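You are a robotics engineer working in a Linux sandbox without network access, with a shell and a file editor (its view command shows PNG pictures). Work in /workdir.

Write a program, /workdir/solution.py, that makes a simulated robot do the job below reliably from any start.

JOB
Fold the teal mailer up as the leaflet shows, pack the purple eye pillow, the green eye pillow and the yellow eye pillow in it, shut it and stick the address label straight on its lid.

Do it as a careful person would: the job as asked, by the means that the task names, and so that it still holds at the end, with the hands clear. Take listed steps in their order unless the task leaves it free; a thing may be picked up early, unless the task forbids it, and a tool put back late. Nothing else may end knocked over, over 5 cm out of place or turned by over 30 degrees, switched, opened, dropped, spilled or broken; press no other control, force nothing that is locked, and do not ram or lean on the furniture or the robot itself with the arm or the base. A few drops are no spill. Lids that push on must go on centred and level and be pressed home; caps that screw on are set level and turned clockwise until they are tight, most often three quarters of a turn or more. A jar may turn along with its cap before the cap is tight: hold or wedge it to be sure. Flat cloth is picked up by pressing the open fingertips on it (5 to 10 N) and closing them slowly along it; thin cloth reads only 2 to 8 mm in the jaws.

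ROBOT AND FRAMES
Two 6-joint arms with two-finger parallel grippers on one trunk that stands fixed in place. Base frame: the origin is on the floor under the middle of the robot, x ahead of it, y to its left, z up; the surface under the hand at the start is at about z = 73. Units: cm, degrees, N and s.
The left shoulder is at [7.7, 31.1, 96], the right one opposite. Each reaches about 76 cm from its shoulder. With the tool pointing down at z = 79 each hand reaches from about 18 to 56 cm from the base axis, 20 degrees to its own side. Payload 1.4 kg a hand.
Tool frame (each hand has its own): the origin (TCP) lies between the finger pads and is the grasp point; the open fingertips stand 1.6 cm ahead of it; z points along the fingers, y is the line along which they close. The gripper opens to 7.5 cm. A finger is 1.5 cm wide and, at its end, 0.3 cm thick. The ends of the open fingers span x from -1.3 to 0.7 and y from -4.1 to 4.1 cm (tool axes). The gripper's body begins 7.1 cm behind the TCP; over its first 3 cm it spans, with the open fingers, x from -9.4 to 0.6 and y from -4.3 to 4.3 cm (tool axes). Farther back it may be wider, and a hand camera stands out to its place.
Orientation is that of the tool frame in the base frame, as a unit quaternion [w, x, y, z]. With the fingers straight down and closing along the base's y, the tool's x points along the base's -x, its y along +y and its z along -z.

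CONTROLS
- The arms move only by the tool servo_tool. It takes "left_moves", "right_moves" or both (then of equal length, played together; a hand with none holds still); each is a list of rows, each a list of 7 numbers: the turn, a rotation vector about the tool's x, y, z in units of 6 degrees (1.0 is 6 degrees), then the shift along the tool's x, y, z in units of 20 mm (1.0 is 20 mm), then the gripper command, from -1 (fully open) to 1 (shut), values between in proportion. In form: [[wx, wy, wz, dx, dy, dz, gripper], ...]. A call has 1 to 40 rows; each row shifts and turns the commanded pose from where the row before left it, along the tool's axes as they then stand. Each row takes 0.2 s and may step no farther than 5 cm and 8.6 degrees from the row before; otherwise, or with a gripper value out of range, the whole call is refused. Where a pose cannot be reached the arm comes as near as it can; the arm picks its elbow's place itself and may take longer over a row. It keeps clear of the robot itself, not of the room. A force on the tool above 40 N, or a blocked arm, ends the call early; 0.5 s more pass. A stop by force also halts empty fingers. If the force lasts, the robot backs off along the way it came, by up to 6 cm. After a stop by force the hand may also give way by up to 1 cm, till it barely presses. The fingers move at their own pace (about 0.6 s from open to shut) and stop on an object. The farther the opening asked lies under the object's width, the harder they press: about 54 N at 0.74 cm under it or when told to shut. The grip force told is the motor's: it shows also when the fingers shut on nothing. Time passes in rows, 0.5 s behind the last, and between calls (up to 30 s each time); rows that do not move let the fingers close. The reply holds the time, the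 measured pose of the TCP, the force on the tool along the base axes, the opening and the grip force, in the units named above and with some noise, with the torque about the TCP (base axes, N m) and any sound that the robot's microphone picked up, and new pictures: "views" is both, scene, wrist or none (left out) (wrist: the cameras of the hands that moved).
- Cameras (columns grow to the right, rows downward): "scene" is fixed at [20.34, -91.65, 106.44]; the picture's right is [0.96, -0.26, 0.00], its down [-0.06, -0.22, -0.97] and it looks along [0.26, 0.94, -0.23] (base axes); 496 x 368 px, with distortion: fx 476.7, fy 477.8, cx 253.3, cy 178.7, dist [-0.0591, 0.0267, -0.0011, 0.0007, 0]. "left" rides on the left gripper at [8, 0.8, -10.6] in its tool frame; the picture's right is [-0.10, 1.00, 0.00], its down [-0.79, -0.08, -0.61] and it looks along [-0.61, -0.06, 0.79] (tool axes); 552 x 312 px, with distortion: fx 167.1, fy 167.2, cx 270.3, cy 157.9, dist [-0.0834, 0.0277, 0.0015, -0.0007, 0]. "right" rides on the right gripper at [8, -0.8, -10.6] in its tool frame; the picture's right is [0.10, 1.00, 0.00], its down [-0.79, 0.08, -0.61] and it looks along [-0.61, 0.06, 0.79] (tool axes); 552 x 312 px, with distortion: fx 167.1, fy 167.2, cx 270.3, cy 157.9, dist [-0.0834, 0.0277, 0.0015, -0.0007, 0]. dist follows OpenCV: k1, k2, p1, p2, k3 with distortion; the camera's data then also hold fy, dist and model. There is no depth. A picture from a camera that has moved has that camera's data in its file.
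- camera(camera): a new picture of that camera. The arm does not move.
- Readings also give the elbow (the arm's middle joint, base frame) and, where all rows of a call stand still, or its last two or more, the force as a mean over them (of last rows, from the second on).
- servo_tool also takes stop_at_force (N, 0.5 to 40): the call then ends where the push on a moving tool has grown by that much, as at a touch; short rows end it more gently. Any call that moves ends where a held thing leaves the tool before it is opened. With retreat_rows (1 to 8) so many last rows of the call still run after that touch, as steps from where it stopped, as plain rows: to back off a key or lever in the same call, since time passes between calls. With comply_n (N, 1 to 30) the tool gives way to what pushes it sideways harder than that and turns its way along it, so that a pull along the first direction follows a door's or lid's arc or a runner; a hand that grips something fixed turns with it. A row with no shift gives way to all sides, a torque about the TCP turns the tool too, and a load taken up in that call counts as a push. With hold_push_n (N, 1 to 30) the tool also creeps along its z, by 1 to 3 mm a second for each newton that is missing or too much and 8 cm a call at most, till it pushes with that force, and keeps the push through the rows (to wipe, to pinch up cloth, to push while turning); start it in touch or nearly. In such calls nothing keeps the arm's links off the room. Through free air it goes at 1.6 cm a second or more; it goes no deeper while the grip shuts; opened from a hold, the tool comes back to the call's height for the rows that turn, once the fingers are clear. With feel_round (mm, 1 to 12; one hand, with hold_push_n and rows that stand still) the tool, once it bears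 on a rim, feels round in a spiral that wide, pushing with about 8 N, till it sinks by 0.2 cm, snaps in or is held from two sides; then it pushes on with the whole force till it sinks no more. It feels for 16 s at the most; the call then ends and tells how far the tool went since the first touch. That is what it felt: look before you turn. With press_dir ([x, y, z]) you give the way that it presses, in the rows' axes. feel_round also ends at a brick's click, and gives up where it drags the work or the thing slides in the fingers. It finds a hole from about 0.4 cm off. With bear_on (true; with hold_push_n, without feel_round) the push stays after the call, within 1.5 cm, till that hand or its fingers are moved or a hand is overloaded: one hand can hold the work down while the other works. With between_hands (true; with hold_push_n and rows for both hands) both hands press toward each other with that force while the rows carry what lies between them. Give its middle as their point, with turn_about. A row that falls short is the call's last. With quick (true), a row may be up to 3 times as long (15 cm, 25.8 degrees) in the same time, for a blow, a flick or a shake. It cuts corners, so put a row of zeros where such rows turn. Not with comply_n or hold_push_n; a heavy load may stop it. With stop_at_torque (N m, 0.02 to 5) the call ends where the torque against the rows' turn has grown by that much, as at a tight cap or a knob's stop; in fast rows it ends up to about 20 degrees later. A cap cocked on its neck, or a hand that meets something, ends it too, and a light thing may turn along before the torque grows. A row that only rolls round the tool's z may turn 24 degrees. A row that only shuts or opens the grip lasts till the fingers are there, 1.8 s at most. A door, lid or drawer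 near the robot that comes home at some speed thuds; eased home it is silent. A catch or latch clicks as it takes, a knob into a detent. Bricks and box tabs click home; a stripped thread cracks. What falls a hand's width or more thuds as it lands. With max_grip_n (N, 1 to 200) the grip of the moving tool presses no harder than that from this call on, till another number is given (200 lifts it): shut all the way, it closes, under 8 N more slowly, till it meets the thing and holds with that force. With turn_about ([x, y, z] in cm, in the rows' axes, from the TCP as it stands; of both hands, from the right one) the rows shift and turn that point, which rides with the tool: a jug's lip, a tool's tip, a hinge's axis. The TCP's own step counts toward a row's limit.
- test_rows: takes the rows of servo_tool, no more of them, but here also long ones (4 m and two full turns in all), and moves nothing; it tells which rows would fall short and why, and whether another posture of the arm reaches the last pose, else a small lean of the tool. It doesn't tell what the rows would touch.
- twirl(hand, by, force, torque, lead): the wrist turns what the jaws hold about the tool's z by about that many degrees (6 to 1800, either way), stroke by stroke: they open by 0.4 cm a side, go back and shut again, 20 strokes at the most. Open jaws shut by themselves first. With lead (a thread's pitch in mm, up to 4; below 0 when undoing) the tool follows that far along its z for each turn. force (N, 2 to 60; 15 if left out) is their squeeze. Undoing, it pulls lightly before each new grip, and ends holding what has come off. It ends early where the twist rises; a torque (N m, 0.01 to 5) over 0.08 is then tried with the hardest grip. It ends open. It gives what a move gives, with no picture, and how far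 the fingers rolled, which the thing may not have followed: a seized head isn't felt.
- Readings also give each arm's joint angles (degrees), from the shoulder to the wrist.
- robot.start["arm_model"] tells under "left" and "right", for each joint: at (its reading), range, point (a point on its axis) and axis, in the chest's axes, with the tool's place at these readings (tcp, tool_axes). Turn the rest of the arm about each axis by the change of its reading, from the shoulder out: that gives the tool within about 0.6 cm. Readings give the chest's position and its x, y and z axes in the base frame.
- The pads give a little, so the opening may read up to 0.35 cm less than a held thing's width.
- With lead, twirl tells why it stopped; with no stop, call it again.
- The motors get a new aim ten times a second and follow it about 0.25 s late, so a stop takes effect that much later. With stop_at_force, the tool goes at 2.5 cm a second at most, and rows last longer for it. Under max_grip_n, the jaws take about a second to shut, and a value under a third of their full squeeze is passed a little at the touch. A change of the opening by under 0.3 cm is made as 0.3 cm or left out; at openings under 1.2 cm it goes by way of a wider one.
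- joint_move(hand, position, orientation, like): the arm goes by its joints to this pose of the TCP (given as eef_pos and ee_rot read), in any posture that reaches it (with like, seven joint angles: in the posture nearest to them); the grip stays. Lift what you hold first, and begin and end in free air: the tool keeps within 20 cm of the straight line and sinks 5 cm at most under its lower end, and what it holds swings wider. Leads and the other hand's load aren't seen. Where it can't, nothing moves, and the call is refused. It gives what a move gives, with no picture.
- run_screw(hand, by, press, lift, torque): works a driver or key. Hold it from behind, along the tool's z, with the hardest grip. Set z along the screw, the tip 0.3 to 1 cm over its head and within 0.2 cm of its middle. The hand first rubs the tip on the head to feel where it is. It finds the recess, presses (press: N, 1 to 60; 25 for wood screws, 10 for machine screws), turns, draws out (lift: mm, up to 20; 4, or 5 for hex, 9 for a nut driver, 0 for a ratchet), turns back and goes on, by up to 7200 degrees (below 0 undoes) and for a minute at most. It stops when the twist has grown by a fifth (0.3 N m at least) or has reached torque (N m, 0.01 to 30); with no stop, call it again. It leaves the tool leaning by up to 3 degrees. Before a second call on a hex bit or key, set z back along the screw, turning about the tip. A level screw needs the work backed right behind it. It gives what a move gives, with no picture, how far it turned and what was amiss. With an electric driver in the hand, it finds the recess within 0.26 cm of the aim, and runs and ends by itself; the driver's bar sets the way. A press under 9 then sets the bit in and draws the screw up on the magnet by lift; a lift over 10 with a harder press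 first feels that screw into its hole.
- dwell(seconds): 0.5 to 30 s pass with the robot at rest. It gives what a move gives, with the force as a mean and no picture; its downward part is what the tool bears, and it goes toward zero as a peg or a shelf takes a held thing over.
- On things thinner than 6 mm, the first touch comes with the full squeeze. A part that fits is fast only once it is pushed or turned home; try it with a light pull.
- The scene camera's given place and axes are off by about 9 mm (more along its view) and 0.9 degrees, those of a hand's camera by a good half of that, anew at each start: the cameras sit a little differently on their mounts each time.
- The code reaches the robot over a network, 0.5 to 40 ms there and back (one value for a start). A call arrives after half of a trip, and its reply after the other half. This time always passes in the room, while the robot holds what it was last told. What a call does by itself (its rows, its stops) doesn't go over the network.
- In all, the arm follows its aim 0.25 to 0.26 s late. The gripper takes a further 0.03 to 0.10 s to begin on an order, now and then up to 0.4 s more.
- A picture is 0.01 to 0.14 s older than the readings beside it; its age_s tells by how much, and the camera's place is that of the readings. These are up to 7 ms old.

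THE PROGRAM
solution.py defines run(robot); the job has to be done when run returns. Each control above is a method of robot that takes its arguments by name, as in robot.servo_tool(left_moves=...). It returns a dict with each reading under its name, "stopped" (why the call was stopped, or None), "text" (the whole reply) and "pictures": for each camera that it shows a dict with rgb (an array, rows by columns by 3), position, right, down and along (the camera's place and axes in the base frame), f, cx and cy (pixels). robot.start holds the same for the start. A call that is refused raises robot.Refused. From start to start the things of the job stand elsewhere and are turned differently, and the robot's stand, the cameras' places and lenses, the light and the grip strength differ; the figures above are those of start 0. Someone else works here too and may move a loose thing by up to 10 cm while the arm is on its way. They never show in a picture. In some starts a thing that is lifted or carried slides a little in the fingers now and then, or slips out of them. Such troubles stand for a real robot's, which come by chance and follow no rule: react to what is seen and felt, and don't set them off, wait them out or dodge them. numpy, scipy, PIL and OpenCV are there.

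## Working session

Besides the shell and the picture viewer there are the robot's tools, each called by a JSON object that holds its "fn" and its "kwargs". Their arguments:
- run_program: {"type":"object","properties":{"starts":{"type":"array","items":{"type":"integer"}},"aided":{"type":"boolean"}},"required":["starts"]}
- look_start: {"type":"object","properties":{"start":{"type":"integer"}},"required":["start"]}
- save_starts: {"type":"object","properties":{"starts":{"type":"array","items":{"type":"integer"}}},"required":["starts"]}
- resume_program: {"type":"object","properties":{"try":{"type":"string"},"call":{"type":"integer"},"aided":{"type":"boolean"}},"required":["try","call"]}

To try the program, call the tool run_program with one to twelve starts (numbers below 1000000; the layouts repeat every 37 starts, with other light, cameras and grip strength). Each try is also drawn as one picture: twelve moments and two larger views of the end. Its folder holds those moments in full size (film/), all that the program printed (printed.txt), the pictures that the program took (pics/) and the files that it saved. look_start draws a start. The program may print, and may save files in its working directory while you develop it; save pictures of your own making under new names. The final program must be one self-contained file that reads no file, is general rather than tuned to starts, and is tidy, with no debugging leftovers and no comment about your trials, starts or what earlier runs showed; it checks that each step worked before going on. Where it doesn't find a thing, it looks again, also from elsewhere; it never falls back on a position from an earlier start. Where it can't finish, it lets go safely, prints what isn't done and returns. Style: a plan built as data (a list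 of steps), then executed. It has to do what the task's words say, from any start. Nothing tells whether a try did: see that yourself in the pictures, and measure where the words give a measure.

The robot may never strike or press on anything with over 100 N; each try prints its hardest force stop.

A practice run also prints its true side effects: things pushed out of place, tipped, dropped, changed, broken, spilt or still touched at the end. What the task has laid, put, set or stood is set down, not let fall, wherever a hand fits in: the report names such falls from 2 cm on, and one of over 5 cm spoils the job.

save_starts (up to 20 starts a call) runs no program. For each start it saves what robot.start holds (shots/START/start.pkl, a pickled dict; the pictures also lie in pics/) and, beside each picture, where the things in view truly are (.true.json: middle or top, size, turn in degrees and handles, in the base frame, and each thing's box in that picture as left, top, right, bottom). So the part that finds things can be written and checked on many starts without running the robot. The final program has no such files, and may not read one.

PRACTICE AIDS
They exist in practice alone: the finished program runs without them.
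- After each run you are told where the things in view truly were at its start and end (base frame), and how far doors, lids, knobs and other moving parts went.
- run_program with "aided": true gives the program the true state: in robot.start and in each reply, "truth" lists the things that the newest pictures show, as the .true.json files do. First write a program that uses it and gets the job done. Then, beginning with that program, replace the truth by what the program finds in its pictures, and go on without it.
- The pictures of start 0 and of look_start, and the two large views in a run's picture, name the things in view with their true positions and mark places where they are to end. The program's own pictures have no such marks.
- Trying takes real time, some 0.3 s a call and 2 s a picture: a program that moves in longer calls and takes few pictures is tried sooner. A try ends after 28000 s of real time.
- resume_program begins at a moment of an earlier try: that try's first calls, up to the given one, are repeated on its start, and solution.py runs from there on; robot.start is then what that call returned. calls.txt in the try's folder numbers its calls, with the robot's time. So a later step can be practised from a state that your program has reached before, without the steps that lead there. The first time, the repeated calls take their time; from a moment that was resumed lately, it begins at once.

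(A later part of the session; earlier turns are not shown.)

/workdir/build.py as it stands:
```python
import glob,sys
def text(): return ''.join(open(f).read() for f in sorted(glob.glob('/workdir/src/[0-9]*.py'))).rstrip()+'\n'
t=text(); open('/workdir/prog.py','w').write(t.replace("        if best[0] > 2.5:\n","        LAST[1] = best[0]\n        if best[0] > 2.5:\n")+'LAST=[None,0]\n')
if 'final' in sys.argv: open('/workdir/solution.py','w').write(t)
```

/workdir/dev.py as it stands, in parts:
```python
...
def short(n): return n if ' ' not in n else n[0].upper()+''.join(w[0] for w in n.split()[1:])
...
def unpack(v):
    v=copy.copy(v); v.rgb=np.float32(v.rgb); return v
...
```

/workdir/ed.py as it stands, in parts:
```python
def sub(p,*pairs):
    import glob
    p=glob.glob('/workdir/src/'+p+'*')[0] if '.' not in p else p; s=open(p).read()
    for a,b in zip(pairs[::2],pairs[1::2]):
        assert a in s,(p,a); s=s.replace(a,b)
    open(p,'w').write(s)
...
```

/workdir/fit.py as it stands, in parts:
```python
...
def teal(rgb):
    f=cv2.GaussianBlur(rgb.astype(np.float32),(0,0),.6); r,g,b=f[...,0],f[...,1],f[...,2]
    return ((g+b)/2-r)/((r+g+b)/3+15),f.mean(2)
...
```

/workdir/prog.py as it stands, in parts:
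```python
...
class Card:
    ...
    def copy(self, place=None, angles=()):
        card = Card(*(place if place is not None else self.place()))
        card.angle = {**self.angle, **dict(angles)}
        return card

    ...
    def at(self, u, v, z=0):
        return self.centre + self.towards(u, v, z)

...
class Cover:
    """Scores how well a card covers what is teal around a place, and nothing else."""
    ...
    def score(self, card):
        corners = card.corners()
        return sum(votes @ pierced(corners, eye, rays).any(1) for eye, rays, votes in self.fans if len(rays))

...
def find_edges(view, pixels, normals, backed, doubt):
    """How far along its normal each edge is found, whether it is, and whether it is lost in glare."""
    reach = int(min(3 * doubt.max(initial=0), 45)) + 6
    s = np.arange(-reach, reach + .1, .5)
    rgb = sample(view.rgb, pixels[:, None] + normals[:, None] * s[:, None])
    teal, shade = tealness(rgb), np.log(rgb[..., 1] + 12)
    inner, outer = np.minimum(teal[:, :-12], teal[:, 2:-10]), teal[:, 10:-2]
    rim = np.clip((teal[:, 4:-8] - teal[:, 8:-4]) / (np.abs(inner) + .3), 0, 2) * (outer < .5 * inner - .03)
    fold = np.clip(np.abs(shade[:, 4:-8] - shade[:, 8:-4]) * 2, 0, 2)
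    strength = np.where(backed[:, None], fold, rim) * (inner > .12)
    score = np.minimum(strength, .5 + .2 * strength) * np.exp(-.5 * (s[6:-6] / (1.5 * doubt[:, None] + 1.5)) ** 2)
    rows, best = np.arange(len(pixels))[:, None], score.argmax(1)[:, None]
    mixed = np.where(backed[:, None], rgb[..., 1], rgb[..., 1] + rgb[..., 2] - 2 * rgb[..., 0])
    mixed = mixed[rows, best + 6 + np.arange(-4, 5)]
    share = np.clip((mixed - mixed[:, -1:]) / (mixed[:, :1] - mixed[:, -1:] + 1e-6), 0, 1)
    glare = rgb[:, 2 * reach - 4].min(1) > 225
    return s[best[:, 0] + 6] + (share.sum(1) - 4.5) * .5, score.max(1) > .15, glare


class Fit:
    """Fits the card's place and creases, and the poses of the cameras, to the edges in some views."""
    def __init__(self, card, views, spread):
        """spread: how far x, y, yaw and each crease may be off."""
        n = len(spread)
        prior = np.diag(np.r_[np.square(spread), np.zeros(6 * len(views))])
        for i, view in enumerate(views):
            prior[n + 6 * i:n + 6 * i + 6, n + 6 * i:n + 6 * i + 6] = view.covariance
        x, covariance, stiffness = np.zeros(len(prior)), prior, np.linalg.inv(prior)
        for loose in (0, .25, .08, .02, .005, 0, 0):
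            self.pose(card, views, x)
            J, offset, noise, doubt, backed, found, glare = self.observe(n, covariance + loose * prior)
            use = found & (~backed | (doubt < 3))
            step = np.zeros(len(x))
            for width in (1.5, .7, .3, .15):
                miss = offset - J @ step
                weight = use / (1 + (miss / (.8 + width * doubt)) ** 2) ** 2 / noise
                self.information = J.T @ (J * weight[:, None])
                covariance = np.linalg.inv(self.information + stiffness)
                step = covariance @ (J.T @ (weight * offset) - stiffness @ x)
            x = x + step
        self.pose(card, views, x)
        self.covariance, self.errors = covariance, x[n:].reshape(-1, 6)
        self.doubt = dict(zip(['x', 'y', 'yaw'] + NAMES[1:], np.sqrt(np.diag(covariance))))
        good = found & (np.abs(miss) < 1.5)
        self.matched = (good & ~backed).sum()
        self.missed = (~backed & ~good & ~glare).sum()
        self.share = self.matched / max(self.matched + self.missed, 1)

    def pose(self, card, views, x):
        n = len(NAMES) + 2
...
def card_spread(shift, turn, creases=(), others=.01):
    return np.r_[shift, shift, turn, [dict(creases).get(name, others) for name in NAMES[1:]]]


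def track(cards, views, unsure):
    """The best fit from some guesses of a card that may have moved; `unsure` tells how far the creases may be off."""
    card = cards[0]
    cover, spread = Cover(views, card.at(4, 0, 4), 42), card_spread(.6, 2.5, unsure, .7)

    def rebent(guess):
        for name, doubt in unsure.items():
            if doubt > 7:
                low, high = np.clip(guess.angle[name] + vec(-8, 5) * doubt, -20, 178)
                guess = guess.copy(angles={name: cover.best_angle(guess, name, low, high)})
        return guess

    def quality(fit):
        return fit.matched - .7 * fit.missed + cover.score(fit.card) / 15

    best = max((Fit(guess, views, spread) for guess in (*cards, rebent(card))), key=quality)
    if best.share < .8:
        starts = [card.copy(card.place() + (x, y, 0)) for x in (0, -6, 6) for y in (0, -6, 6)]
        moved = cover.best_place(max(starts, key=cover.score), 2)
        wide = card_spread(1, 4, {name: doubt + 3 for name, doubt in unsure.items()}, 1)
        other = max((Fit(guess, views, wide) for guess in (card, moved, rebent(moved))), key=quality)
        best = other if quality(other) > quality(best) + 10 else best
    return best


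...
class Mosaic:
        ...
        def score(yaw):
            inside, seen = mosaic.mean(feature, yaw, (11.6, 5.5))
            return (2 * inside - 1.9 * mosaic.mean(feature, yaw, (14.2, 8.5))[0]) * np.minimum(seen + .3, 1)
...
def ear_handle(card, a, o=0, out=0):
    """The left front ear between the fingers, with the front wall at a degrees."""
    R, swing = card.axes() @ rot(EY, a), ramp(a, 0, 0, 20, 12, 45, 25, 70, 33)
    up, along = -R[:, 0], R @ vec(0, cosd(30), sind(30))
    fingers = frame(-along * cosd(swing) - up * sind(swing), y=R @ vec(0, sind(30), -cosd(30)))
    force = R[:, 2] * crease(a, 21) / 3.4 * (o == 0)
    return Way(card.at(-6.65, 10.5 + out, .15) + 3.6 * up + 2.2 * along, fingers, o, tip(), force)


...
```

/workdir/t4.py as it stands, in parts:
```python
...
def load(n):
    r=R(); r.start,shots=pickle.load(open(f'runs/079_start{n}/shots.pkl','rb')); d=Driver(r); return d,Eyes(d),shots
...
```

```bash
cd /workdir; cat src/8c* src/9_* dev.py P.py S.sh L.sh
```

```text
# ---------------------------------------------------------------- packing, shutting and labelling

class Job(Folder):
    def __init__(self, robot):
        super().__init__(robot)
        self.packed = []

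    def pack(self, colour):
        """Lay a pillow on top of those in the tray, by way of a handier place if need be."""
        for _ in range(4):
            if colour in self.packed:
                return
            self.inspect(LEFT)
            if self.transfer(colour, [stacked(self.card, len(self.packed))], 20):
                self.see_pillow(colour)
                u, v, _ = (self.blocks[colour].centre - self.card.centre) @ self.card.axes()
                self.require(abs(u) < 4 and abs(v) < 5, f'the {colour} pillow is not in the tray')
                self.packed.append(colour)
                del self.blocks[colour]
                return
            spots = [spot for _, spot in self.parking(colour, balls_round(self.card.cloud(), 6))]
            self.transfer(colour, spots[:12:2], 55) or self.drag(colour)
        raise Trouble(f'the {colour} pillow cannot be gripped')

    def fold_tuck(self):
        if self.bent('tuck', 40):
            return
        self.approach(LEFT, lambda: tuck_grip(self.card, 0, 3, 12))
        a = max(self.card.angle['tuck'], 0)
        self.move(LEFT, tuck_grip(self.card, a, 3, 12), tuck_grip(self.card, a, 3))
        self.driver.settle(LEFT, .2)
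        self.move(LEFT, tuck_grip(self.card, a).slack(), hold=4, grip=200)
        self.require_grip(LEFT, 'tuck flap')
        self.move(LEFT, *(tuck_grip(self.card, b) for b in np.linspace(a, 104, 8)[1:]), turn=25, hold=2)
        self.move(LEFT, tuck_grip(self.card, 85), tuck_grip(self.card, 70), tuck_grip(self.card, 52).slack())
        self.move(LEFT, tuck_grip(self.card, 52, 2.5), tuck_grip(self.card, 52, 2.5, 13))
        self.check(LEFT, {'tuck': 51}, 38, doubt=6)

    def start_wing(self, h):
        """Bend a wing so far that a finger can go on to push it from outside."""
        name = f'{h} wing'
        if self.bent(name, 30):
            return
        self.approach(h, lambda: wing_grip(self.card, h, max(self.card.angle[name], 3), 3.5, 17.5))
        a = max(self.card.angle[name], 3)
        self.move(h, wing_grip(self.card, h, a, 3.5))
        self.move(h, wing_grip(self.card, h, a).slack(), hold=4, grip=20)
        self.require_grip(h, 'wing')
        self.move(h, *(wing_grip(self.card, h, b) for b in np.linspace(15, 78, 5)), turn=25, hold=2)
        self.move(h, wing_grip(self.card, h, 37).slack())
        self.move(h, wing_grip(self.card, h, 37, 2.5), wing_grip(self.card, h, 37, 2.5, 17), grip=200)
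        self.expect({name: 38}, 6)

    def fold_wing(self, h):
        """Push a wing flat against the lid and take both between the fingers, while the other hand bears the push."""
        g, held = OTHER[h], self.way[OTHER[h]]
        self.approach(h, lambda: beside_lid(self.card, h, 0, 1.7, 16.5))
        ways = [behind_wing(self.card, h, a, 37) for a in (37, 48, 60, 75, 90, 105, 120, 135, 150, 160)]
        bearing = [held.but(F=held.F - way.F, T=held.T - np.cross(way.p - held.p, way.F) / 100) for way in ways]
        self.driver.move({h: ways, g: bearing}, speed=5)
        self.driver.move({h: lid_grip(self.card, h, 0, 0), g: held}, hold=4)
        self.move(h, lid_grip(self.card, h, 0, 1.6 * (h == LEFT)), grip=200)
        self.expect({f'{h} wing': 172}, 2)
        self.require_grip(h, 'lid and its wing', .75, .35)

    def off_wing(self, h, a, gap):
        self.move(h, beside_lid(self.card, h, a, 2.1, 6.7), hold=1)
        self.move(h, beside_lid(self.card, h, a, gap, 9.2), beside_lid(self.card, h, a, gap, 15), speed=5)
        self.expect({f'{h} wing': 98})

    def crease_lid(self):
        """Bend the lid forward, and slide the box to its last site on the way back."""
        self.move(LEFT, *(lid_grip(self.card, LEFT, a) for a in (0, 10, 20, 30, 45, 58)), turn=20, hold=2)
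        self.require_grip(LEFT, 'lid and its wing', .75, .35)
        self.card = self.card.copy(self.sites['shut'])
        self.move(LEFT, lid_grip(self.card, LEFT, 37, .3), lid_grip(self.card, LEFT, 29, 0), speed=6, turn=20)
        self.off_wing(LEFT, 29, 3.4)
        self.check(LEFT, {'lid': 28}, 18, doubt=5)

    def shut(self):
        """The right hand bends the tuck flap in and lowers the lid, against the left hand behind the box."""
        def together(*stages, speed):
            ways = [straddle(card, *stage) for stage in stages]
            stops = [stop.but(F=-card.towards(1, 0) * max(way.F @ card.towards(1, 0) - .3, 0)) for way in ways]
            self.driver.move({LEFT: stops, RIGHT: ways}, speed=speed)

        def over():
            return straddle(self.card, self.card.angle['lid'], self.card.angle['tuck'], 3.9, -20, 7.5).slack(3 * EZ)

        self.go(LEFT, backstop(self.card).but(self.card.towards(1.5, 0, 1)))
        self.approach(RIGHT, over)
        card, stop = self.card, backstop(self.card)
        self.move(LEFT, stop)
        self.move(RIGHT, over().but(-2.4 * EZ))
        for h in HANDS:
            self.driver.settle(h)
        together((42, 54, 3.9, -20, 7.5), (50, 60, 3.9, -20, 7.5), (55, 72, 3.8, -20, 7.5), speed=5)
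        together((56, 85, 3.7, -22), (56, 100, 3.6, -26), (56, 114, 3.6, -30), speed=4)
        for h in HANDS:
            self.driver.settle(h)
        together((63, 112, 3.6, -28), (70, 108, 3.5, -26), speed=3)
        way = self.way[RIGHT]
        way = way.but(p=card.on('lid', 22.5, 0, -.15, {'lid': 71}), o=6, at=tip(-3 * np.sign(way.at[1])), F=-2 * EZ)
        self.driver.move({LEFT: stop, RIGHT: way})
        self.move(RIGHT, *(way.but(p=card.on('lid', u, 0, -.15, {'lid': a}), R=straddle(card, a, 90, 3, tilt).R,
                                   F=-push * EZ) for a, u, tilt, push in ((80, 23, -15, 3), (90, 24, -5, 5))), speed=4)
        self.move(RIGHT, self.way[RIGHT].but(F=-15 * EZ), hold=3)
        self.lift(RIGHT, 8 * EZ)
        self.lift(LEFT, card.towards(1, 3, 7))
        self.expect({'tuck': 90, 'left wing': 90, 'right wing': 90}, 2)
        self.check(RIGHT, {'lid': 90}, 86, doubt=5)

    def see_label(self):
        """Look closely at the label on its feeder; tells whether it still lies where it was thought to."""
        before = self.blocks['label']
        now = find_label(self.views(RIGHT), before.centre, 15) or self.seek('label')
        self.blocks.update(label=now, feeder=feeder_under(now))
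        return norm(now.centre - before.centre) < 1.5 and abs(now.yaw - before.yaw) < 8

    def take_label(self):
        def make(swing):
            label = self.blocks['label']
            return [label_grip(label, swing, 3).but(label.R @ shift) for shift in (vec(-5, 0, 2), ZERO)]

        if RIGHT in self.held:
            return
        self.home(LEFT)
        for _ in range(4):
            margins = {swing: Arm.margin(np.array([self.arm[RIGHT].solve(w.point(), w.R) for w in (
                *make(swing), laying(self.card, swing, 33, 3), laying(self.card, swing, 6))])).min()
                for swing in (0, 15, -15, 30, -30)}
            swing = max(margins, key=lambda swing: min(margins[swing], 8))
            self.go(RIGHT, make(swing)[0])
            if self.see_label():
                break
        far, way = make(swing)
        self.move(RIGHT, far.but(-2 * EZ), way)
        self.driver.settle(RIGHT)
        self.move(RIGHT, way.but(o=0), hold=4, grip=20)
        label = self.blocks['label']
        self.move(RIGHT, way.but(label.R @ vec(-.5, 0, 2), o=0), speed=3)
        self.move(RIGHT, way.but(label.R @ vec(-2, 0, 7), o=0), speed=6)
        self.require_grip(RIGHT, 'label', .1, .08)
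        self.held[RIGHT] = swing

    def lay_label(self):
        swing = self.held[RIGHT]
        self.approach(RIGHT, lambda: laying(self.card, swing, 33, 3))
        card = self.card
        self.driver.settle(RIGHT)
        self.move(RIGHT, *(laying(card, swing, a) for a in (33, 25, 15, 6)), speed=3)

        def make(*tilts):
            return [Way(on_lid(card, 2.8), card.ori(*tilts), 0, tip())]

        tilts, _ = self.choose(LEFT, make, (0, 15, -15), (20, 0, 40), (-30, -60, -90, 60))
        way = make(*tilts)[0]
        self.go(LEFT, way.but(4 * EZ))
        self.move(LEFT, way.but(EZ), way, way.but(F=-8 * EZ))
        opened = self.way[RIGHT].but(.5 * EZ, o=1.4)
        self.move(RIGHT, opened, hold=2)
        self.move(RIGHT, opened.but(card.towards(-5, 0, .5)), speed=3, grip=200)
        del self.held[RIGHT]
        self.lift(RIGHT, card.towards(-2, -8, 6))
        self.lift(LEFT, 1.5 * EZ)
        for u in (0, -3):
            tap = way.but(p=on_lid(card, u))
            self.move(LEFT, tap.but(1.5 * EZ), tap, tap.but(F=-8 * EZ), tap, tap.but(1.5 * EZ))
        self.lift(LEFT, 8 * EZ)


# ---------------------------------------------------------------- the plan

# Each stage is a list of steps. When a step fails, the hands let go, the card is looked at and the stage starts anew.
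PLAN = [
    ('find the things', [('survey',), ('choose_sites',)]),
    ('clear the work place', [('clear_pillows',), ('home', LEFT)]),
    ('lay the mailer straight', [
        ('prise', RIGHT, 'right inner', (0, -3, 3), -17.9, 6.37, (-15, 0, -28, 12), (45, 50), 20), ('lay_straight',)]),
    ('raise the back wall', [('prise', LEFT, 'left wing', [19.6], 9.7, 5.34, (-35, -45), [38], 11), ('raise_back',)]),
    ('crease the back wall', [('crease_back',)]),
    ('slide the mailer back', [('carry_by_lid',), ('home', RIGHT)]),
    ('raise the front wall', [('raise_front',)]),
    ('fold the right side', [
        ('clamp_front',), ('fold_ear', LEFT, 'back'), ('fold_ear', LEFT, 'front'), ('tap_back',), ('hold_ears',),
        ('fold_ear', RIGHT, 'back'), ('fold_ear', RIGHT, 'front'), ('roll_side', RIGHT), ('latch_side', RIGHT),
        ('off_side', LEFT), ('home', LEFT), ('off_side', RIGHT)]),
    ('fold the left side', [
        ('take_tray', LEFT, 1.5, 1, -38, 12), ('fold_ear', LEFT, 'back'), ('fold_ear', LEFT, 'front'),
        ('flatten_wing',), ('roll_side', LEFT), ('latch_side', LEFT), ('off_side', LEFT), ('home', LEFT),
        ('slide_tray', 'pack', 1), ('off_side', RIGHT), ('home', RIGHT)]),
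    *[(f'pack the {colour} eye pillow', [('pack', colour)]) for colour in COLOURS],
    ('fold the flaps of the lid', [
        ('home', LEFT), ('take_tray', 'lid', -1, 3, -42, 10), ('fold_tuck',), ('start_wing', LEFT), ('fold_wing', LEFT),
        ('off_side', RIGHT), ('start_wing', RIGHT), ('fold_wing', RIGHT), ('off_wing', RIGHT, 0, 2), ('crease_lid',)]),
    ('shut the lid', [('shut',)]),
    ('stick the label on', [('take_label',), ('lay_label',)]),
    ('take the hands away', [('home', *HANDS)]),
]
ATTEMPTS = 3


def do_stage(job, steps):
    """Gives the last trouble if the stage has not worked in the end."""
    for attempt in range(ATTEMPTS):
        try:
            if attempt:
                job.recover()
            for name, *arguments in steps:
                getattr(job, name)(*arguments)
            return None
        except (Trouble, job.driver.robot.Refused) as error:
            trouble = error
    return trouble


def run(robot):
    job = Job(robot)
    for i, (name, steps) in enumerate(PLAN):
        trouble = do_stage(job, steps)
        if trouble:
            job.give_up()
            print(f'Could not {name}: {trouble}. Not done: ' + ', '.join(name for name, _ in PLAN[i:]) + '.')
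            return
    print('The mailer is folded, packed, shut and labelled.')
"""Development wrapper: logging, truth comparison, resuming."""
import sys,pickle,glob,time,traceback,os
sys.path.insert(0,'/workdir')
import prog
from prog import *
np.set_printoptions(precision=1,suppress=True,linewidth=200)
TRUE={'front':'front wall','back':'back wall','lid':'lid','tuck':'tuck flap'}
for w in HANDS: TRUE.update({f'{w} front ear':w+' front ear',f'{w} back ear':w+' back ear',f'{w} outer':w+' outer wall',f'{w} top':w+' wall top',f'{w} inner':w+' inner wall',f'{w} wing':w+' lid wing'})
def short(n): return n if ' ' not in n else n[0].upper()+''.join(w[0] for w in n.split()[1:])
def log(*a):
    with open('log.txt','a') as f: print(*[round(x,2) if isinstance(x,float) else x for x in a],file=f)
class Proxy:
    loud=30
    def __init__(s,robot,n=0): s.r=robot; s.start=robot.start; s.Refused=robot.Refused; s.n=n; s.truth={}; s.pillows=[]; s.pics=0; s.clock=robot.start['clock']; s.said=set()
    def __getattr__(s,name):
        def call(**k):
            s.n+=1; r=getattr(s.r,name)(**k); s.clock=r.get('clock',s.clock); s.pics+=len(r.get('pictures') or ()) if name=='camera' else 0
            if name=='camera':
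                T=r.get('truth') or []; T=T['things'] if isinstance(T,dict) else T
                s.truth.update({t['name'].replace('teal mailer ',''):t for t in T}); s.pillows=[t for t in T if t['name']=='eye pillow']
            if r.get('stopped'): log('    STOP',r['stopped'][:70],'of',len(k.get('left_moves') or k.get('right_moves') or ()))
            for h in HANDS:
                if name=='servo_tool' and h+'_moves' in k and norm(vec(*r[h+'_ft_force']))>s.loud: log(f'    force[{s.n}]',h,vec(*r[h+'_ft_force']).round())
            for l in r['text'].split('\n'):
                if any(w in l for w in('leant','click','thud','crack','out of reach','fell short','struck')) and l not in s.said: log('    !!',l[:130]); s.said.add(l)
            return r
        return call
class Dev(Job):
    gauge=None; extra=True
    @property
    def P(s): return s.driver.robot
    def true_place(s):
        m=s.P.truth.get('teal mailer')
        if m and s.gauge:
            e,t=s.gauge; return np.r_[e[:2]+(rot(EZ,e[2]-t[2])@vec(*(vec(*m['centre'][:2])-t[:2]),0))[:2],wrap(m['yaw']+90+e[2]-t[2])]
    def to_mine(s,p):
        e,t=s.gauge; return vec(*e[:2],0)+rot(EZ,e[2]-t[2])@(vec(*p)-vec(*t[:2],0))
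    def survey(s):
        super().survey(); m=s.P.truth.get('teal mailer')
        if m: s.gauge=s.card.place(),vec(*m['centre'][:2],m['yaw']+90)
        log('   card',s.card.place(),'true',s.gauge and s.gauge[1],{n:(*b.centre[:2].round().astype(int).tolist(),round(b.yaw)) for n,b in s.blocks.items()})
    def choose_sites(s): super().choose_sites(); log('   sites',{k:v.tolist() for k,v in s.sites.items()})
    def views(s,*cams): s.P.truth={}; s.seen=super().views(*cams); return s.seen
    def look(s,*hands,aim=None):
        before,unsure,rivals=s.card,dict(s.unsure),s.rivals; t0=time.process_time(); ok=super().look(*hands,aim=aim); T=s.P.truth; tp=s.true_place(); f=prog.LAST[0]
        ang={n:T[k]['now'] for n,k in TRUE.items() if k in T}
        txt=' '.join(f'{short(n)}={ang[n]:.0f}'+(f'({s.card.angle[n]:.0f})' if abs(ang[n]-s.card.angle[n])>3.5 else '') if n in ang else f'{short(n)}=?{s.card.angle[n]:.0f}' for n in NAMES[1:] if (abs(ang[n])>3 or abs(s.card.angle[n])>3 if n in ang else not T and abs(s.card.angle[n])>3) and not(n in ang and 'top' in n or n in ang and abs(ang[n]-90)<6 and abs(s.card.angle[n]-90)<6 and n in TRAY and s.card.angle[n.split()[0]+' outer' if ' ' in n else 'left outer']>80))
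        tilt=T.get('teal mailer',{}).get('tilt',0)
        log(f'   look#{s.P.pics-len(s.seen)}',''.join(h[0] for h in hands),'' if ok else 'UNSEEN',f'{f.matched}/{f.missed}',s.card.place(),'err' if tp is not None else '',(s.card.place()-tp) if tp is not None else '',f'tilt {tilt}' if tilt>1 else '',txt,('off '+str(s.arm[aim].offset)) if aim and norm(s.arm[aim].offset)>.25 else '')
        pickle.dump(dict(card=before,rivals=rivals,unsure=unsure,after=s.card,views=[pack(v) for v in s.seen],fitted=[(v.p,v.R) for v in f.views],true=(tp,ang)),open(f'look{s.P.pics-len(s.seen):03d}.pkl','wb'))
        return ok
    def note(s,tag,*hands,cams=(SCENE,)):
        """extra pictures and the true state, without the program learning from them"""
        s.P.truth={}; n=s.P.pics
        for c in cams: s.eyes.shoot(c)
        T=s.P.truth; log(f'   note#{n}',tag,s.true_place(),T.get('teal mailer',{}).get('tilt'),' '.join(f'{short(n)}={T[k]["now"]:.0f}' for n,k in TRUE.items() if k in T and abs(T[k]['now'])>3))
        for h in hands: w=s.way[h]; log('      ',h,'err',s.driver.point(h,w.at)-w.p,'rot',np.degrees(to_rotvec(s.driver.pose(h)[1]@w.R.T)),'o',s.driver.opening(h),'F',vec(*s.driver.last[h+'_ft_force']).round(),*(('q',s.driver.q(h).round()) if Arm.margin(s.driver.q(h))<10 else ()))
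    def gap(s,h,e):
        o=super().gap(h,e); s.gaps.append(o); return o
    def hold_down(s,*a):
        super().hold_down(*a); w=s.way[RIGHT]; log('   pin err',s.driver.point(RIGHT,w.at)-w.p)
    def pinch_up(s,h,way,*a):
        ok=super().pinch_up(h,way,*a); log('   pinch',ok,s.gaps); s.gaps=[]; return ok
    def route(s,h,goal,opening):
        v=super().route(h,goal,opening)
        if prog.LAST[1]>.3: log('   route short',prog.LAST[1])
        return v
    def see_pillow(s,c):
        ok=super().see_pillow(c); b=s.blocks[c]; t=min(s.P.pillows,key=lambda t:norm(s.to_mine(t['centre'])-b.centre),default=None) if s.gauge else None
        log(f'   pillow#{s.P.pics-1}',c,ok,b.centre,round(b.yaw),*(('err',b.centre-s.to_mine(t['centre']),round(wrap(b.yaw-t['yaw']-90,180)),'tilt',t['tilt']) if t else ())); return ok
    def see_label(s):
        ok=super().see_label(); b=s.blocks['label']; t=s.P.truth.get('address label')
        log(f'   label#{s.P.pics-1}',ok,b.centre,round(b.yaw),*(('err',b.centre-s.to_mine(t['centre']),round(wrap(b.yaw-t['yaw']-90,180))) if t and s.gauge else ())); return ok
    def carry_pillow(s,c,way,goal): ok=super().carry_pillow(c,way,goal); log('   carried',c,way.p,'->',goal.p,ok,s.gaps); s.gaps=[]; return ok
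    def drag(s,c): log('   drag',c); super().drag(c)
def pack(v):
    v=copy.copy(v); v.rgb=np.float16(v.rgb); v.coarse=None; return v
def unpack(v):
    v=copy.copy(v); v.rgb=np.float32(v.rgb); return v
prog.LAST=[None,0]; _track=prog.track
def track(*a): prog.LAST[0]=_track(*a); return prog.LAST[0]
prog.track=track
def dump(job,where):
    P=job.driver.robot; keep=job.driver.last; job.driver.robot=None; job.seen=None; job.driver.last={k:v for k,v in keep.items() if k not in('pictures','truth')}
    pickle.dump((job.__dict__,where),open(f'state{P.n:04d}.pkl','wb')); job.driver.robot=P; job.driver.last=keep
def play(robot,resume=None,until=None,cls=Dev,attempts=None,then=None):
    where=(0,0); t0=time.time()
    if resume:
        d,n=resume; job=cls.__new__(cls); job.__dict__,where=pickle.load(open(glob.glob(f'/workdir/runs/{d}/state{n:04d}.pkl')[0],'rb')); job.driver.robot=Proxy(robot,n)
    else: job=cls(Proxy(robot))
    job.gaps=[]; P=job.driver.robot; job.driver.__dict__.setdefault('adrift',set()); job.__dict__.setdefault('rivals',[])
    if resume: job.driver.last=robot.start if 'left_eef_pos' in robot.start else job.driver.last
    if then: return then(job)
    for i,(name,steps) in enumerate(PLAN):
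        if i<where[0]: continue
        if until is not None and i>until: break
        for attempt in range(attempts or ATTEMPTS):
            try:
                if attempt: log('  RECOVER'); job.recover()
                for j,(step,*args) in enumerate(steps):
                    if not attempt and (i,j)<where: continue
                    dump(job,(i,j)); log(f'[{P.n}] t={P.clock:.0f} {i}.{j}',step,*[a for a in args if isinstance(a,str)]); job.gaps=[]; P.said=set()
                    getattr(job,step)(*args)
                    if job.gaps: log('   gaps',job.gaps)
                break
            except (Trouble,robot.Refused) as e: log('  TROUBLE',e,job.gaps); job.extra and job.note('trouble',cams=(SCENE,*HANDS))
            except Exception: log(traceback.format_exc()); print('crash',name); return
        else: print('gave up:',name); log('GAVE UP',round(time.time()-t0),'s real'); return
    dump(job,(i,0)); job.extra and job.note('end',cams=(SCENE,)); log(f'[{P.n}] END t={P.clock:.0f}',round(time.time()-t0),'s real')
import sys; sys.path.insert(0,'/workdir')
from dev import *
def run(robot): play(robot,attempts=2)
# S.sh run : one line per start + troubles
for d in /workdir/runs/$1_start*; do echo "== ${d##*_}"; grep -E "^\[|TROUBLE|STOP|GAVE|Error|!!|force\[|short" $d/log.txt | awk '/^\[/{last=$0; if($0~/END/)print; next} {if(last!=""){print last; last=""} print}' | sed 's/  */ /g; s/ (the readings.*//; s/the force on the tool passed its limit at//; s/stopped in //' | cut -c1-${W:-130}; done
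# L.sh run start from-regex [n]
f=$(ls -d /workdir/runs/$1_start$2)/log.txt; sed -n "/${3:-.}/,\$p" $f | sed 's/  */ /g; s/\[ /[/g; s/-0\. /0 /g; s/ 0\. / 0 /g; s/\[0\. /[0 /g; s/-0\.\]/0]/g; s/ 0\.\]/ 0]/g' | cut -c1-${W:-170} | head -${4:-300}
```

```bash
cd /workdir; cat tt.py show.py crop.py ed.py; python3 tt.py '089*' 2>&1 | tail -30
```

```text
"""tt.py glob : offline tracking test; prints looks whose result is off"""
from dev import *
bad=n=0
for f in sorted(sum([glob.glob(f'/workdir/runs/{g}/look*.pkl') for g in sys.argv[1:]],[])):
    L=pickle.load(open(f,'rb')); V=[unpack(v) for v in L['views']]; tp,ta=L['true']; c=L['card']
    if tp is None: continue
    fit=prog.track([c]+[c.copy(angles=a) for a in L.get('rivals',[])],V,L['unsure']); e=fit.card.place()-tp; n+=1
    d={short(k):f'{v:.0f}({fit.card.angle[k]:.0f})' for k,v in ta.items() if k in L['unsure'] and abs(v-fit.card.angle[k])>6}
    if norm(e[:2])>.35 or abs(e[2])>1.6 or d: bad+=1; print(f[14:-4],fit.matched,fit.missed,e,d)
print(bad,'of',n)
"""show.py RUN_S cols idx... : looks with the fitted model drawn (first view, or idx:view)"""
from dev import *; from viz import *
T=[]; d='/workdir/runs/'+sys.argv[1].replace('_','_start')
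for a in sys.argv[3:]:
    n,i=(a+':0').split(':')[:2]; L=pickle.load(open(f'{d}/look{int(n):03d}.pkl','rb')); v=unpack(L['views'][int(i)]); v.p,v.R=L['fitted'][int(i)]
    im=draw(L['after'],v); cv2.putText(im,a,(5,30),0,1,(0,255,255),2); T.append(im)
sheet(T,int(sys.argv[2]),(690,390))
"""crop.py RUN_startS scale cols idx... (idx as in log.txt: look#/note#)"""
import cv2,numpy as np,sys,glob
d='/workdir/runs/'+sys.argv[1].replace('_','_start') if 'start' not in sys.argv[1] else '/workdir/runs/'+sys.argv[1]
fs=sorted(glob.glob(d+'/pics/*.png'),key=lambda f:int(f.split('/')[-1].split('_')[0])); fs=[f for f in fs if not f.split('/')[-1].startswith('000')]; k=float(sys.argv[2]); cols=int(sys.argv[3]); T=[]
for n in sys.argv[4:]:
    f=fs[int(n)]; im=cv2.imread(f)
    if 'scene' in f: im=im[70:330,80:410]
    else: im=cv2.resize(im[:,78:474],(330,260),interpolation=cv2.INTER_AREA)
    im=cv2.resize(im,None,fx=k,fy=k,interpolation=cv2.INTER_CUBIC); cv2.putText(im,n+f.split('_')[-1][0],(5,18),0,.6,(0,255,255),2); T.append(im)
T+=[T[0]*0]*(-len(T)%cols); cv2.imwrite('/workdir/v/a.png',np.vstack([np.hstack(T[i:i+cols]) for i in range(0,len(T),cols)]))
def sub(p,*pairs):
    import glob
    p=glob.glob('/workdir/src/'+p+'*')[0] if '.' not in p else p; s=open(p).read()
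    for a,b in zip(pairs[::2],pairs[1::2]):
        assert a in s,(p,a); s=s.replace(a,b)
    open(p,'w').write(s)
def between(p,a,b,new):
    import glob
    p=glob.glob('/workdir/src/'+p+'*')[0] if '.' not in p else p; s=open(p).read(); i=s.index(a); j=s.index(b,i+1) if b else len(s); open(p,'w').write(s[:i]+new+s[j:])
089_start27/look048 259 10 [ 0.   0.4 -0.4] {}
089_start27/look050 249 8 [ 0.1  0.7 -0. ] {}
089_start27/look074 299 9 [ 0.1  0.6 -0.1] {}
089_start27/look078 249 15 [ 0.1  0.5 -0.1] {}
089_start27/look080 293 25 [0.1 0.5 0. ] {}
089_start27/look082 316 19 [0.1 0.6 0. ] {'Lfe': '85(26)'}
089_start27/look084 240 24 [0.  0.8 0.2] {}
089_start27/look086 249 19 [ 0.2  0.9 -0.3] {'Ri': '28(35)'}
089_start27/look088 241 29 [ 0.1  0.7 -0.7] {'Ri': '28(37)'}
089_start27/look096 263 5 [0.1 0.4 0.5] {}
089_start27/look098 218 16 [ 0.1  0.7 -0.2] {}
089_start27/look100 222 25 [0.2 0.6 0.3] {}
089_start27/look108 294 29 [-0.   0.2  0.6] {'Lbe': '87(94)'}
089_start27/look110 303 25 [0.1 0.1 0.3] {'Lbe': '87(95)'}
089_start27/look112 235 6 [0.1 0.3 0.5] {'Lbe': '87(96)'}
089_start30/look033 314 4 [ 0.1 -0.2 -0.3] {'Ri': '30(36)'}
089_start30/look035 194 2 [ 0.  -0.1 -0.3] {'Ri': '30(36)'}
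089_start30/look037 193 4 [ 0.  -0.  -0.1] {'Ri': '30(36)'}
089_start30/look039 272 11 [ 0.  -0.1 -0.2] {'Ri': '30(37)'}
089_start30/look041 243 6 [ 0. -0. -0.] {'Ri': '30(37)'}
089_start33/look056 318 22 [ 0.  -0.  -0.3] {'Lw': '10(4)'}
089_start33/look058 310 22 [ 0.  -0.1 -0.6] {'Lw': '10(4)'}
089_start33/look082 309 17 [-0.  -0.1 -0.1] {'Lfe': '89(10)'}
089_start5/look034 260 6 [ 0.1 -0.1  0.6] {'Ri': '30(36)'}
089_start5/look052 256 14 [-0.   0.   0.3] {'Rw': '-5(-14)'}
089_start5/look058 293 9 [-0.   0.1  0.3] {'lid': '2(-4)'}
089_start5/look060 273 21 [-0.   0.  -0.3] {'lid': '2(-4)'}
089_start5/look066 329 17 [-0.1  0.  -0.4] {'lid': '2(-4)'}
089_start5/look084 343 13 [-0.1 -0.   0.1] {'Lfe': '89(-2)'}
37 of 179
```

```bash
cd /workdir; for s in 12 2; do sh L.sh 089 $s ' 7\.0' 16; done; cat > t1.py <<'E'
from dev import *
for f in sys.argv[1:]:
    d,n=f.split(':'); L=pickle.load(open(f'/workdir/runs/{d.replace("_","_start")}/look{int(n):03d}.pkl','rb')); V=[unpack(v) for v in L['views']]; c=L['card']
    cover=Cover(V,c.at(4,0,4),42); sp=card_spread(.6,2.5,L['unsure'],.7)
    print(f,{short(k):(round(c.angle[k]),v) for k,v in L['unsure'].items() if v>4},L['rivals'])
    for g in [c]+[c.copy(angles=a) for a in L['rivals']]:
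        fit=Fit(g,V,sp); print('   ',round(fit.card.angle['left front ear']),fit.matched,fit.missed,round(cover.score(fit.card)/15,1))
E
python3 t1.py 089_33:82 089_5:84 089_27:82; python3 show.py 089_33 2 82:0 82:1
```

```text
[203] t=337 7.0 clamp_front
 look#68 r 253/45 [41.3 -12.1 -2.6] err [-0.1 0.2 0.2] front=34 Lfe=16 Lw=10 Ri=30 
 gaps [0.22]
[210] t=348 7.1 fold_ear left back
 look#70 l 248/53 [40.5 -12.3 -2.5] err [-0.1 -0.1 0.2] front=86 back=78 Lbe=-12 Lw=10 Rbe=-12 Ri=30 off [0.3 -0.1 0.2]
 look#72 l 262/38 [40.4 -12. -2.5] err [0 0.2 -0.7] front=86 back=70 Lfe=16 Lbe=83 Lw=10 Ri=30(37) 
[217] t=359 7.2 fold_ear left front
 look#74 l 293/41 [40.4 -12. -2.3] err [0 0.2 -0.5] front=86 back=70 Lfe=16 Rbe=-12 Ri=30(41) 
 look#76 l 338/41 [40.4 -12.1 -2.1] err [0 0.1 -0.4] front=86 Lfe=85(-1) Lbe=83 Lw=10 Ri=30(44) 
 TROUBLE the left front ear panel stands at -1 degrees []
 note#78 trouble [40.4 -12.2 -1.8] 0 front=86 Lfe=85 Lbe=83 Lw=10 Ri=30
 RECOVER
 look#81 lr 536/189 [40.5 -13.7 1.4] err [-0.3 0 0.1] Lfe=85(-2) Lbe=83(89) Lw=10(2) Ri=30(34) 
[235] t=378 7.0 clamp_front
 look#84 r 284/109 [40.7 -12.5 1.4] err [-0.1 1.2 0.2] front=49(117) Lfe=85(-13) Lbe=83(93) Ri=30(41) 
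 gaps [0.22]
[241] t=373 7.0 clamp_front
 look#80 r 279/6 [40.6 -0.4 -8.2] err [0 0 -0.4] front=33 Lfe=19 Ri=32 Rw=-6 
 STOP stopped in row 5 (right hand): the force on the tool passed its limit of 13
 TROUBLE stopped in row 5 (right hand): the force on the tool passed its limit at 40 N (the readings are from after the stop); the commanded pose is now the measured one 
 note#82 trouble [40.7 -0.3 -8.8] 0 front=50 back=78 Lfe=19 Rbe=-14 Ri=32
 RECOVER
 look#85 lr 481/6 [39.7 -1.7 -7.8] err [0.1 -0.1 0.1] Lfe=19 Lw=11 Ri=32 Rw=-6 
[260] t=401 7.0 clamp_front
 look#88 r 264/3 [39.6 -1.6 -7.7] err [0.1 0 0.1] front=46 Lfe=19 Lw=11 Ri=32 
 gaps [0.21]
[267] t=412 7.1 fold_ear left back
 look#90 l 302/9 [39.4 -1.6 -8.2] err [-0.1 -0.1 -0.4] front=87 Lbe=-10 Lw=11 Rbe=-10 Ri=32 
 look#92 l 254/5 [39.4 -1.6 -8.2] err [0 -0.1 -0.4] front=87 back=65 Lfe=19 Lbe=81 Lw=11 
[274] t=424 7.2 fold_ear left front
 look#94 l 314/7 [39.5 -1.6 -8.3] err [0 -0.1 -0.5] front=87 back=65 Lfe=19 Rbe=-10 Ri=32 
 look#96 l 313/1 [39.4 -1.5 -8.2] err [0 -0.1 -0.3] front=87 Lfe=87(20) Lbe=81 Lw=11 Ri=32 
089_33:82 {'Lfe': (84, 10)} [{'left front ear': np.float64(22.983653284032542)}]
    84 306 16 299.1
    10 309 17 299.5
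089_5:84 {'Lfe': (84, 10)} [{'left front ear': np.float64(21.940467535779515)}]
    85 326 13 191.0
    -2 343 13 191.0
089_27:82 {'Lfe': (84, 10)} [{'left front ear': np.float64(25.95472580823736)}]
    86 315 21 247.5
    26 316 19 247.3
```

View /workdir/v/a.png

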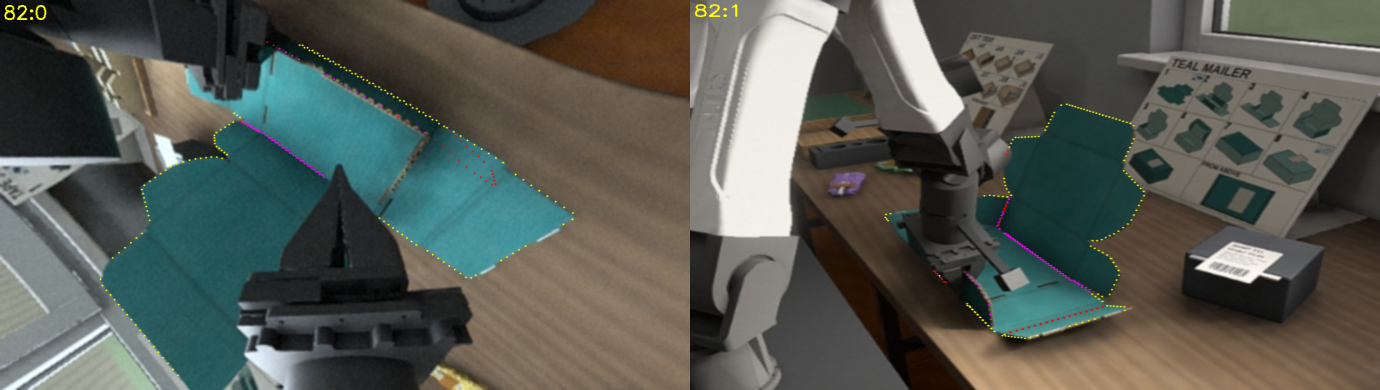

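```bash
cd /workdir; python3 - <<'E'
from ed import *
sub('4_s',"""        self.share = self.matched / max(self.matched + self.missed, 1)
""","""        self.share = self.matched / max(self.matched + self.missed, 1)
        self.inner = (good & backed).sum() - (~good & backed).sum()
""")
E
python3 build.py; sed -i 's/fit.matched,fit.missed,round/fit.matched,fit.missed,fit.inner,round/' t1.py; python3 t1.py 089_33:82 089_5:84 089_27:82 089_12:76 089_2:96 089_12:74 089_2:94; python3 show.py 089_12 2 76:0 76:1
```

```text
089_33:82 {'Lfe': (84, 10)} [{'left front ear': np.float64(22.983653284032542)}]
    84 306 16 97 299.1
    10 309 17 76 299.5
089_5:84 {'Lfe': (84, 10)} [{'left front ear': np.float64(21.940467535779515)}]
    85 326 13 136 191.0
    -2 343 13 110 191.0
089_27:82 {'Lfe': (84, 10)} [{'left front ear': np.float64(25.95472580823736)}]
    86 315 21 86 247.5
    26 316 19 49 247.3
089_12:76 {'Lfe': (84, 10)} [{'left front ear': np.float64(16.8914904467016)}]
    84 332 39 136 231.3
    -1 339 40 130 231.4
089_2:96 {'Lfe': (84, 10)} [{'left front ear': np.float64(20.428959742225334)}]
    84 312 2 95 270.1
    20 313 1 69 270.0
089_12:74 {} []
    17 293 42 183 220.2
089_2:94 {} []
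    20 309 7 119 245.4
```

View /workdir/v/a.png

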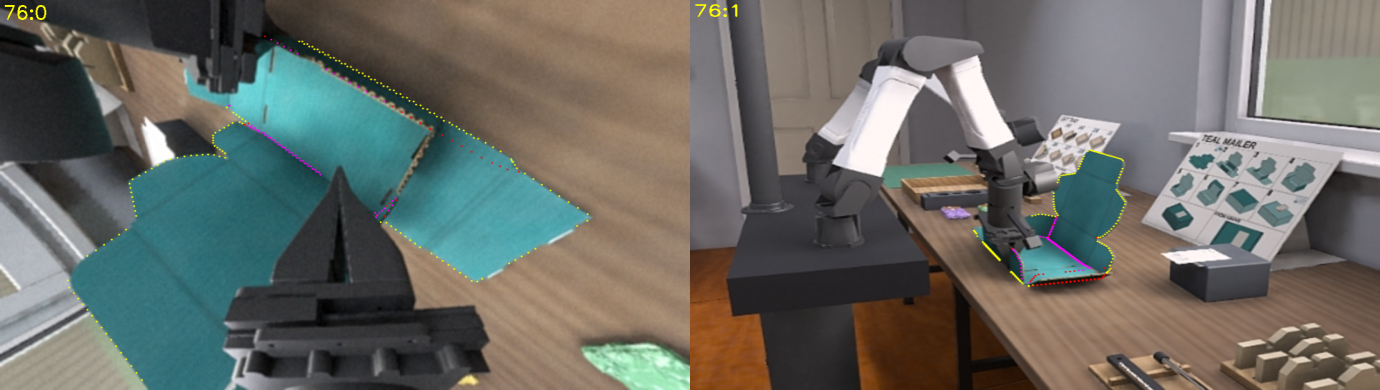

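```bash
cd /workdir; python3 - <<'E'
from ed import *
sub('4_s',"""    fold = np.clip(np.abs(shade[:, 4:-8] - shade[:, 8:-4]) * 2, 0, 2)
""","""    flutes = np.minimum(teal[:, :-12], teal[:, 12:]) - teal[:, 6:-6]
    fold = np.clip(np.maximum(np.abs(shade[:, 4:-8] - shade[:, 8:-4]), flutes) * 2, 0, 2)
""","""(good & backed).sum() - (~good & backed).sum()""","""np.where(found & (np.abs(miss) < 3), 1, -1) @ backed""",
"""fit.matched - .7 * fit.missed + cover.score(fit.card) / 15""","""fit.matched - .7 * fit.missed + .6 * fit.inner + cover.score(fit.card) / 15""",
"""    best = max((Fit(guess, views, spread) for guess in (*cards, rebent(card))), key=quality)
""","""    fits = [Fit(guess, views, spread) for guess in (*cards, rebent(card))]
    best = max(fits, key=lambda fit: quality(fit) + 12 * (fit is fits[0]))
""")
E
python3 build.py; python3 t1.py 089_33:82 089_5:84 089_27:82 089_12:76 089_2:96; python3 tt.py '089*' 2>&1 | grep -v '{}' | tail -30
```

```text
089_33:82 {'Lfe': (84, 10)} [{'left front ear': np.float64(22.983653284032542)}]
    84 306 16 131 299.5
    10 309 17 106 299.5
089_5:84 {'Lfe': (84, 10)} [{'left front ear': np.float64(21.940467535779515)}]
    85 326 13 170 191.0
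    -2 342 13 140 191.0
089_27:82 {'Lfe': (84, 10)} [{'left front ear': np.float64(25.95472580823736)}]
    86 316 20 109 247.5
    26 315 20 81 247.3
089_12:76 {'Lfe': (84, 10)} [{'left front ear': np.float64(16.8914904467016)}]
    84 332 39 176 231.4
    -1 339 40 164 231.5
089_2:96 {'Lfe': (84, 10)} [{'left front ear': np.float64(20.428959742225334)}]
    84 312 2 137 270.1
    20 313 1 111 270.0
089_start12/look074 293 41 [ 0.   0.2 -0.5] {'Ri': '30(41)'}
089_start12/look076 332 39 [-0.   0.1 -0.3] {'Ri': '30(44)'}
089_start12/look081 528 174 [-0.3  0.1 -0.3] {'Lfe': '85(-6)', 'Lbe': '83(90)'}
089_start12/look084 284 109 [-0.1  1.1  0.2] {'front': '49(118)', 'Lfe': '85(-14)', 'Lbe': '83(93)', 'Ri': '30(41)'}
089_start12/look086 271 50 [-0.   0.3 -0.5] {'Lfe': '85(-9)', 'Lbe': '83(92)', 'Ri': '30(45)'}
089_start12/look088 320 43 [-0.   0.3  0.3] {'Lfe': '90(84)', 'Lbe': '83(92)', 'Ri': '30(49)'}
089_start27/look082 316 20 [0.1 0.6 0. ] {'Ri': '28(35)'}
089_start27/look086 250 19 [ 0.2  0.9 -0.3] {'Ri': '28(35)'}
089_start27/look088 241 30 [ 0.1  0.7 -0.7] {'Ri': '28(36)'}
089_start27/look108 294 29 [-0.   0.2  0.6] {'Lbe': '87(94)'}
089_start27/look110 301 25 [0.1 0.1 0.3] {'Lbe': '87(95)'}
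089_start27/look112 235 6 [0.1 0.3 0.5] {'Lbe': '87(96)'}
089_start30/look033 313 5 [ 0.1 -0.1 -0.3] {'Ri': '30(36)'}
089_start30/look035 194 2 [ 0.  -0.1 -0.3] {'Ri': '30(36)'}
089_start30/look037 193 4 [ 0.  -0.  -0.1] {'Ri': '30(36)'}
089_start30/look039 272 11 [ 0.  -0.1 -0.2] {'Ri': '30(37)'}
089_start30/look041 243 6 [ 0. -0. -0.] {'Ri': '30(37)'}
089_start33/look056 318 22 [ 0.  -0.  -0.3] {'Lw': '10(4)'}
089_start33/look058 310 22 [ 0.  -0.1 -0.6] {'Lw': '10(4)'}
089_start5/look052 256 13 [-0.   0.   0.3] {'Rw': '-5(-14)'}
089_start5/look058 293 9 [-0.   0.1  0.3] {'lid': '2(-4)'}
089_start5/look060 273 22 [-0.   0.1 -0.3] {'lid': '2(-4)'}
089_start5/look066 330 15 [-0.1  0.  -0.4] {'lid': '2(-4)'}
33 of 179
```

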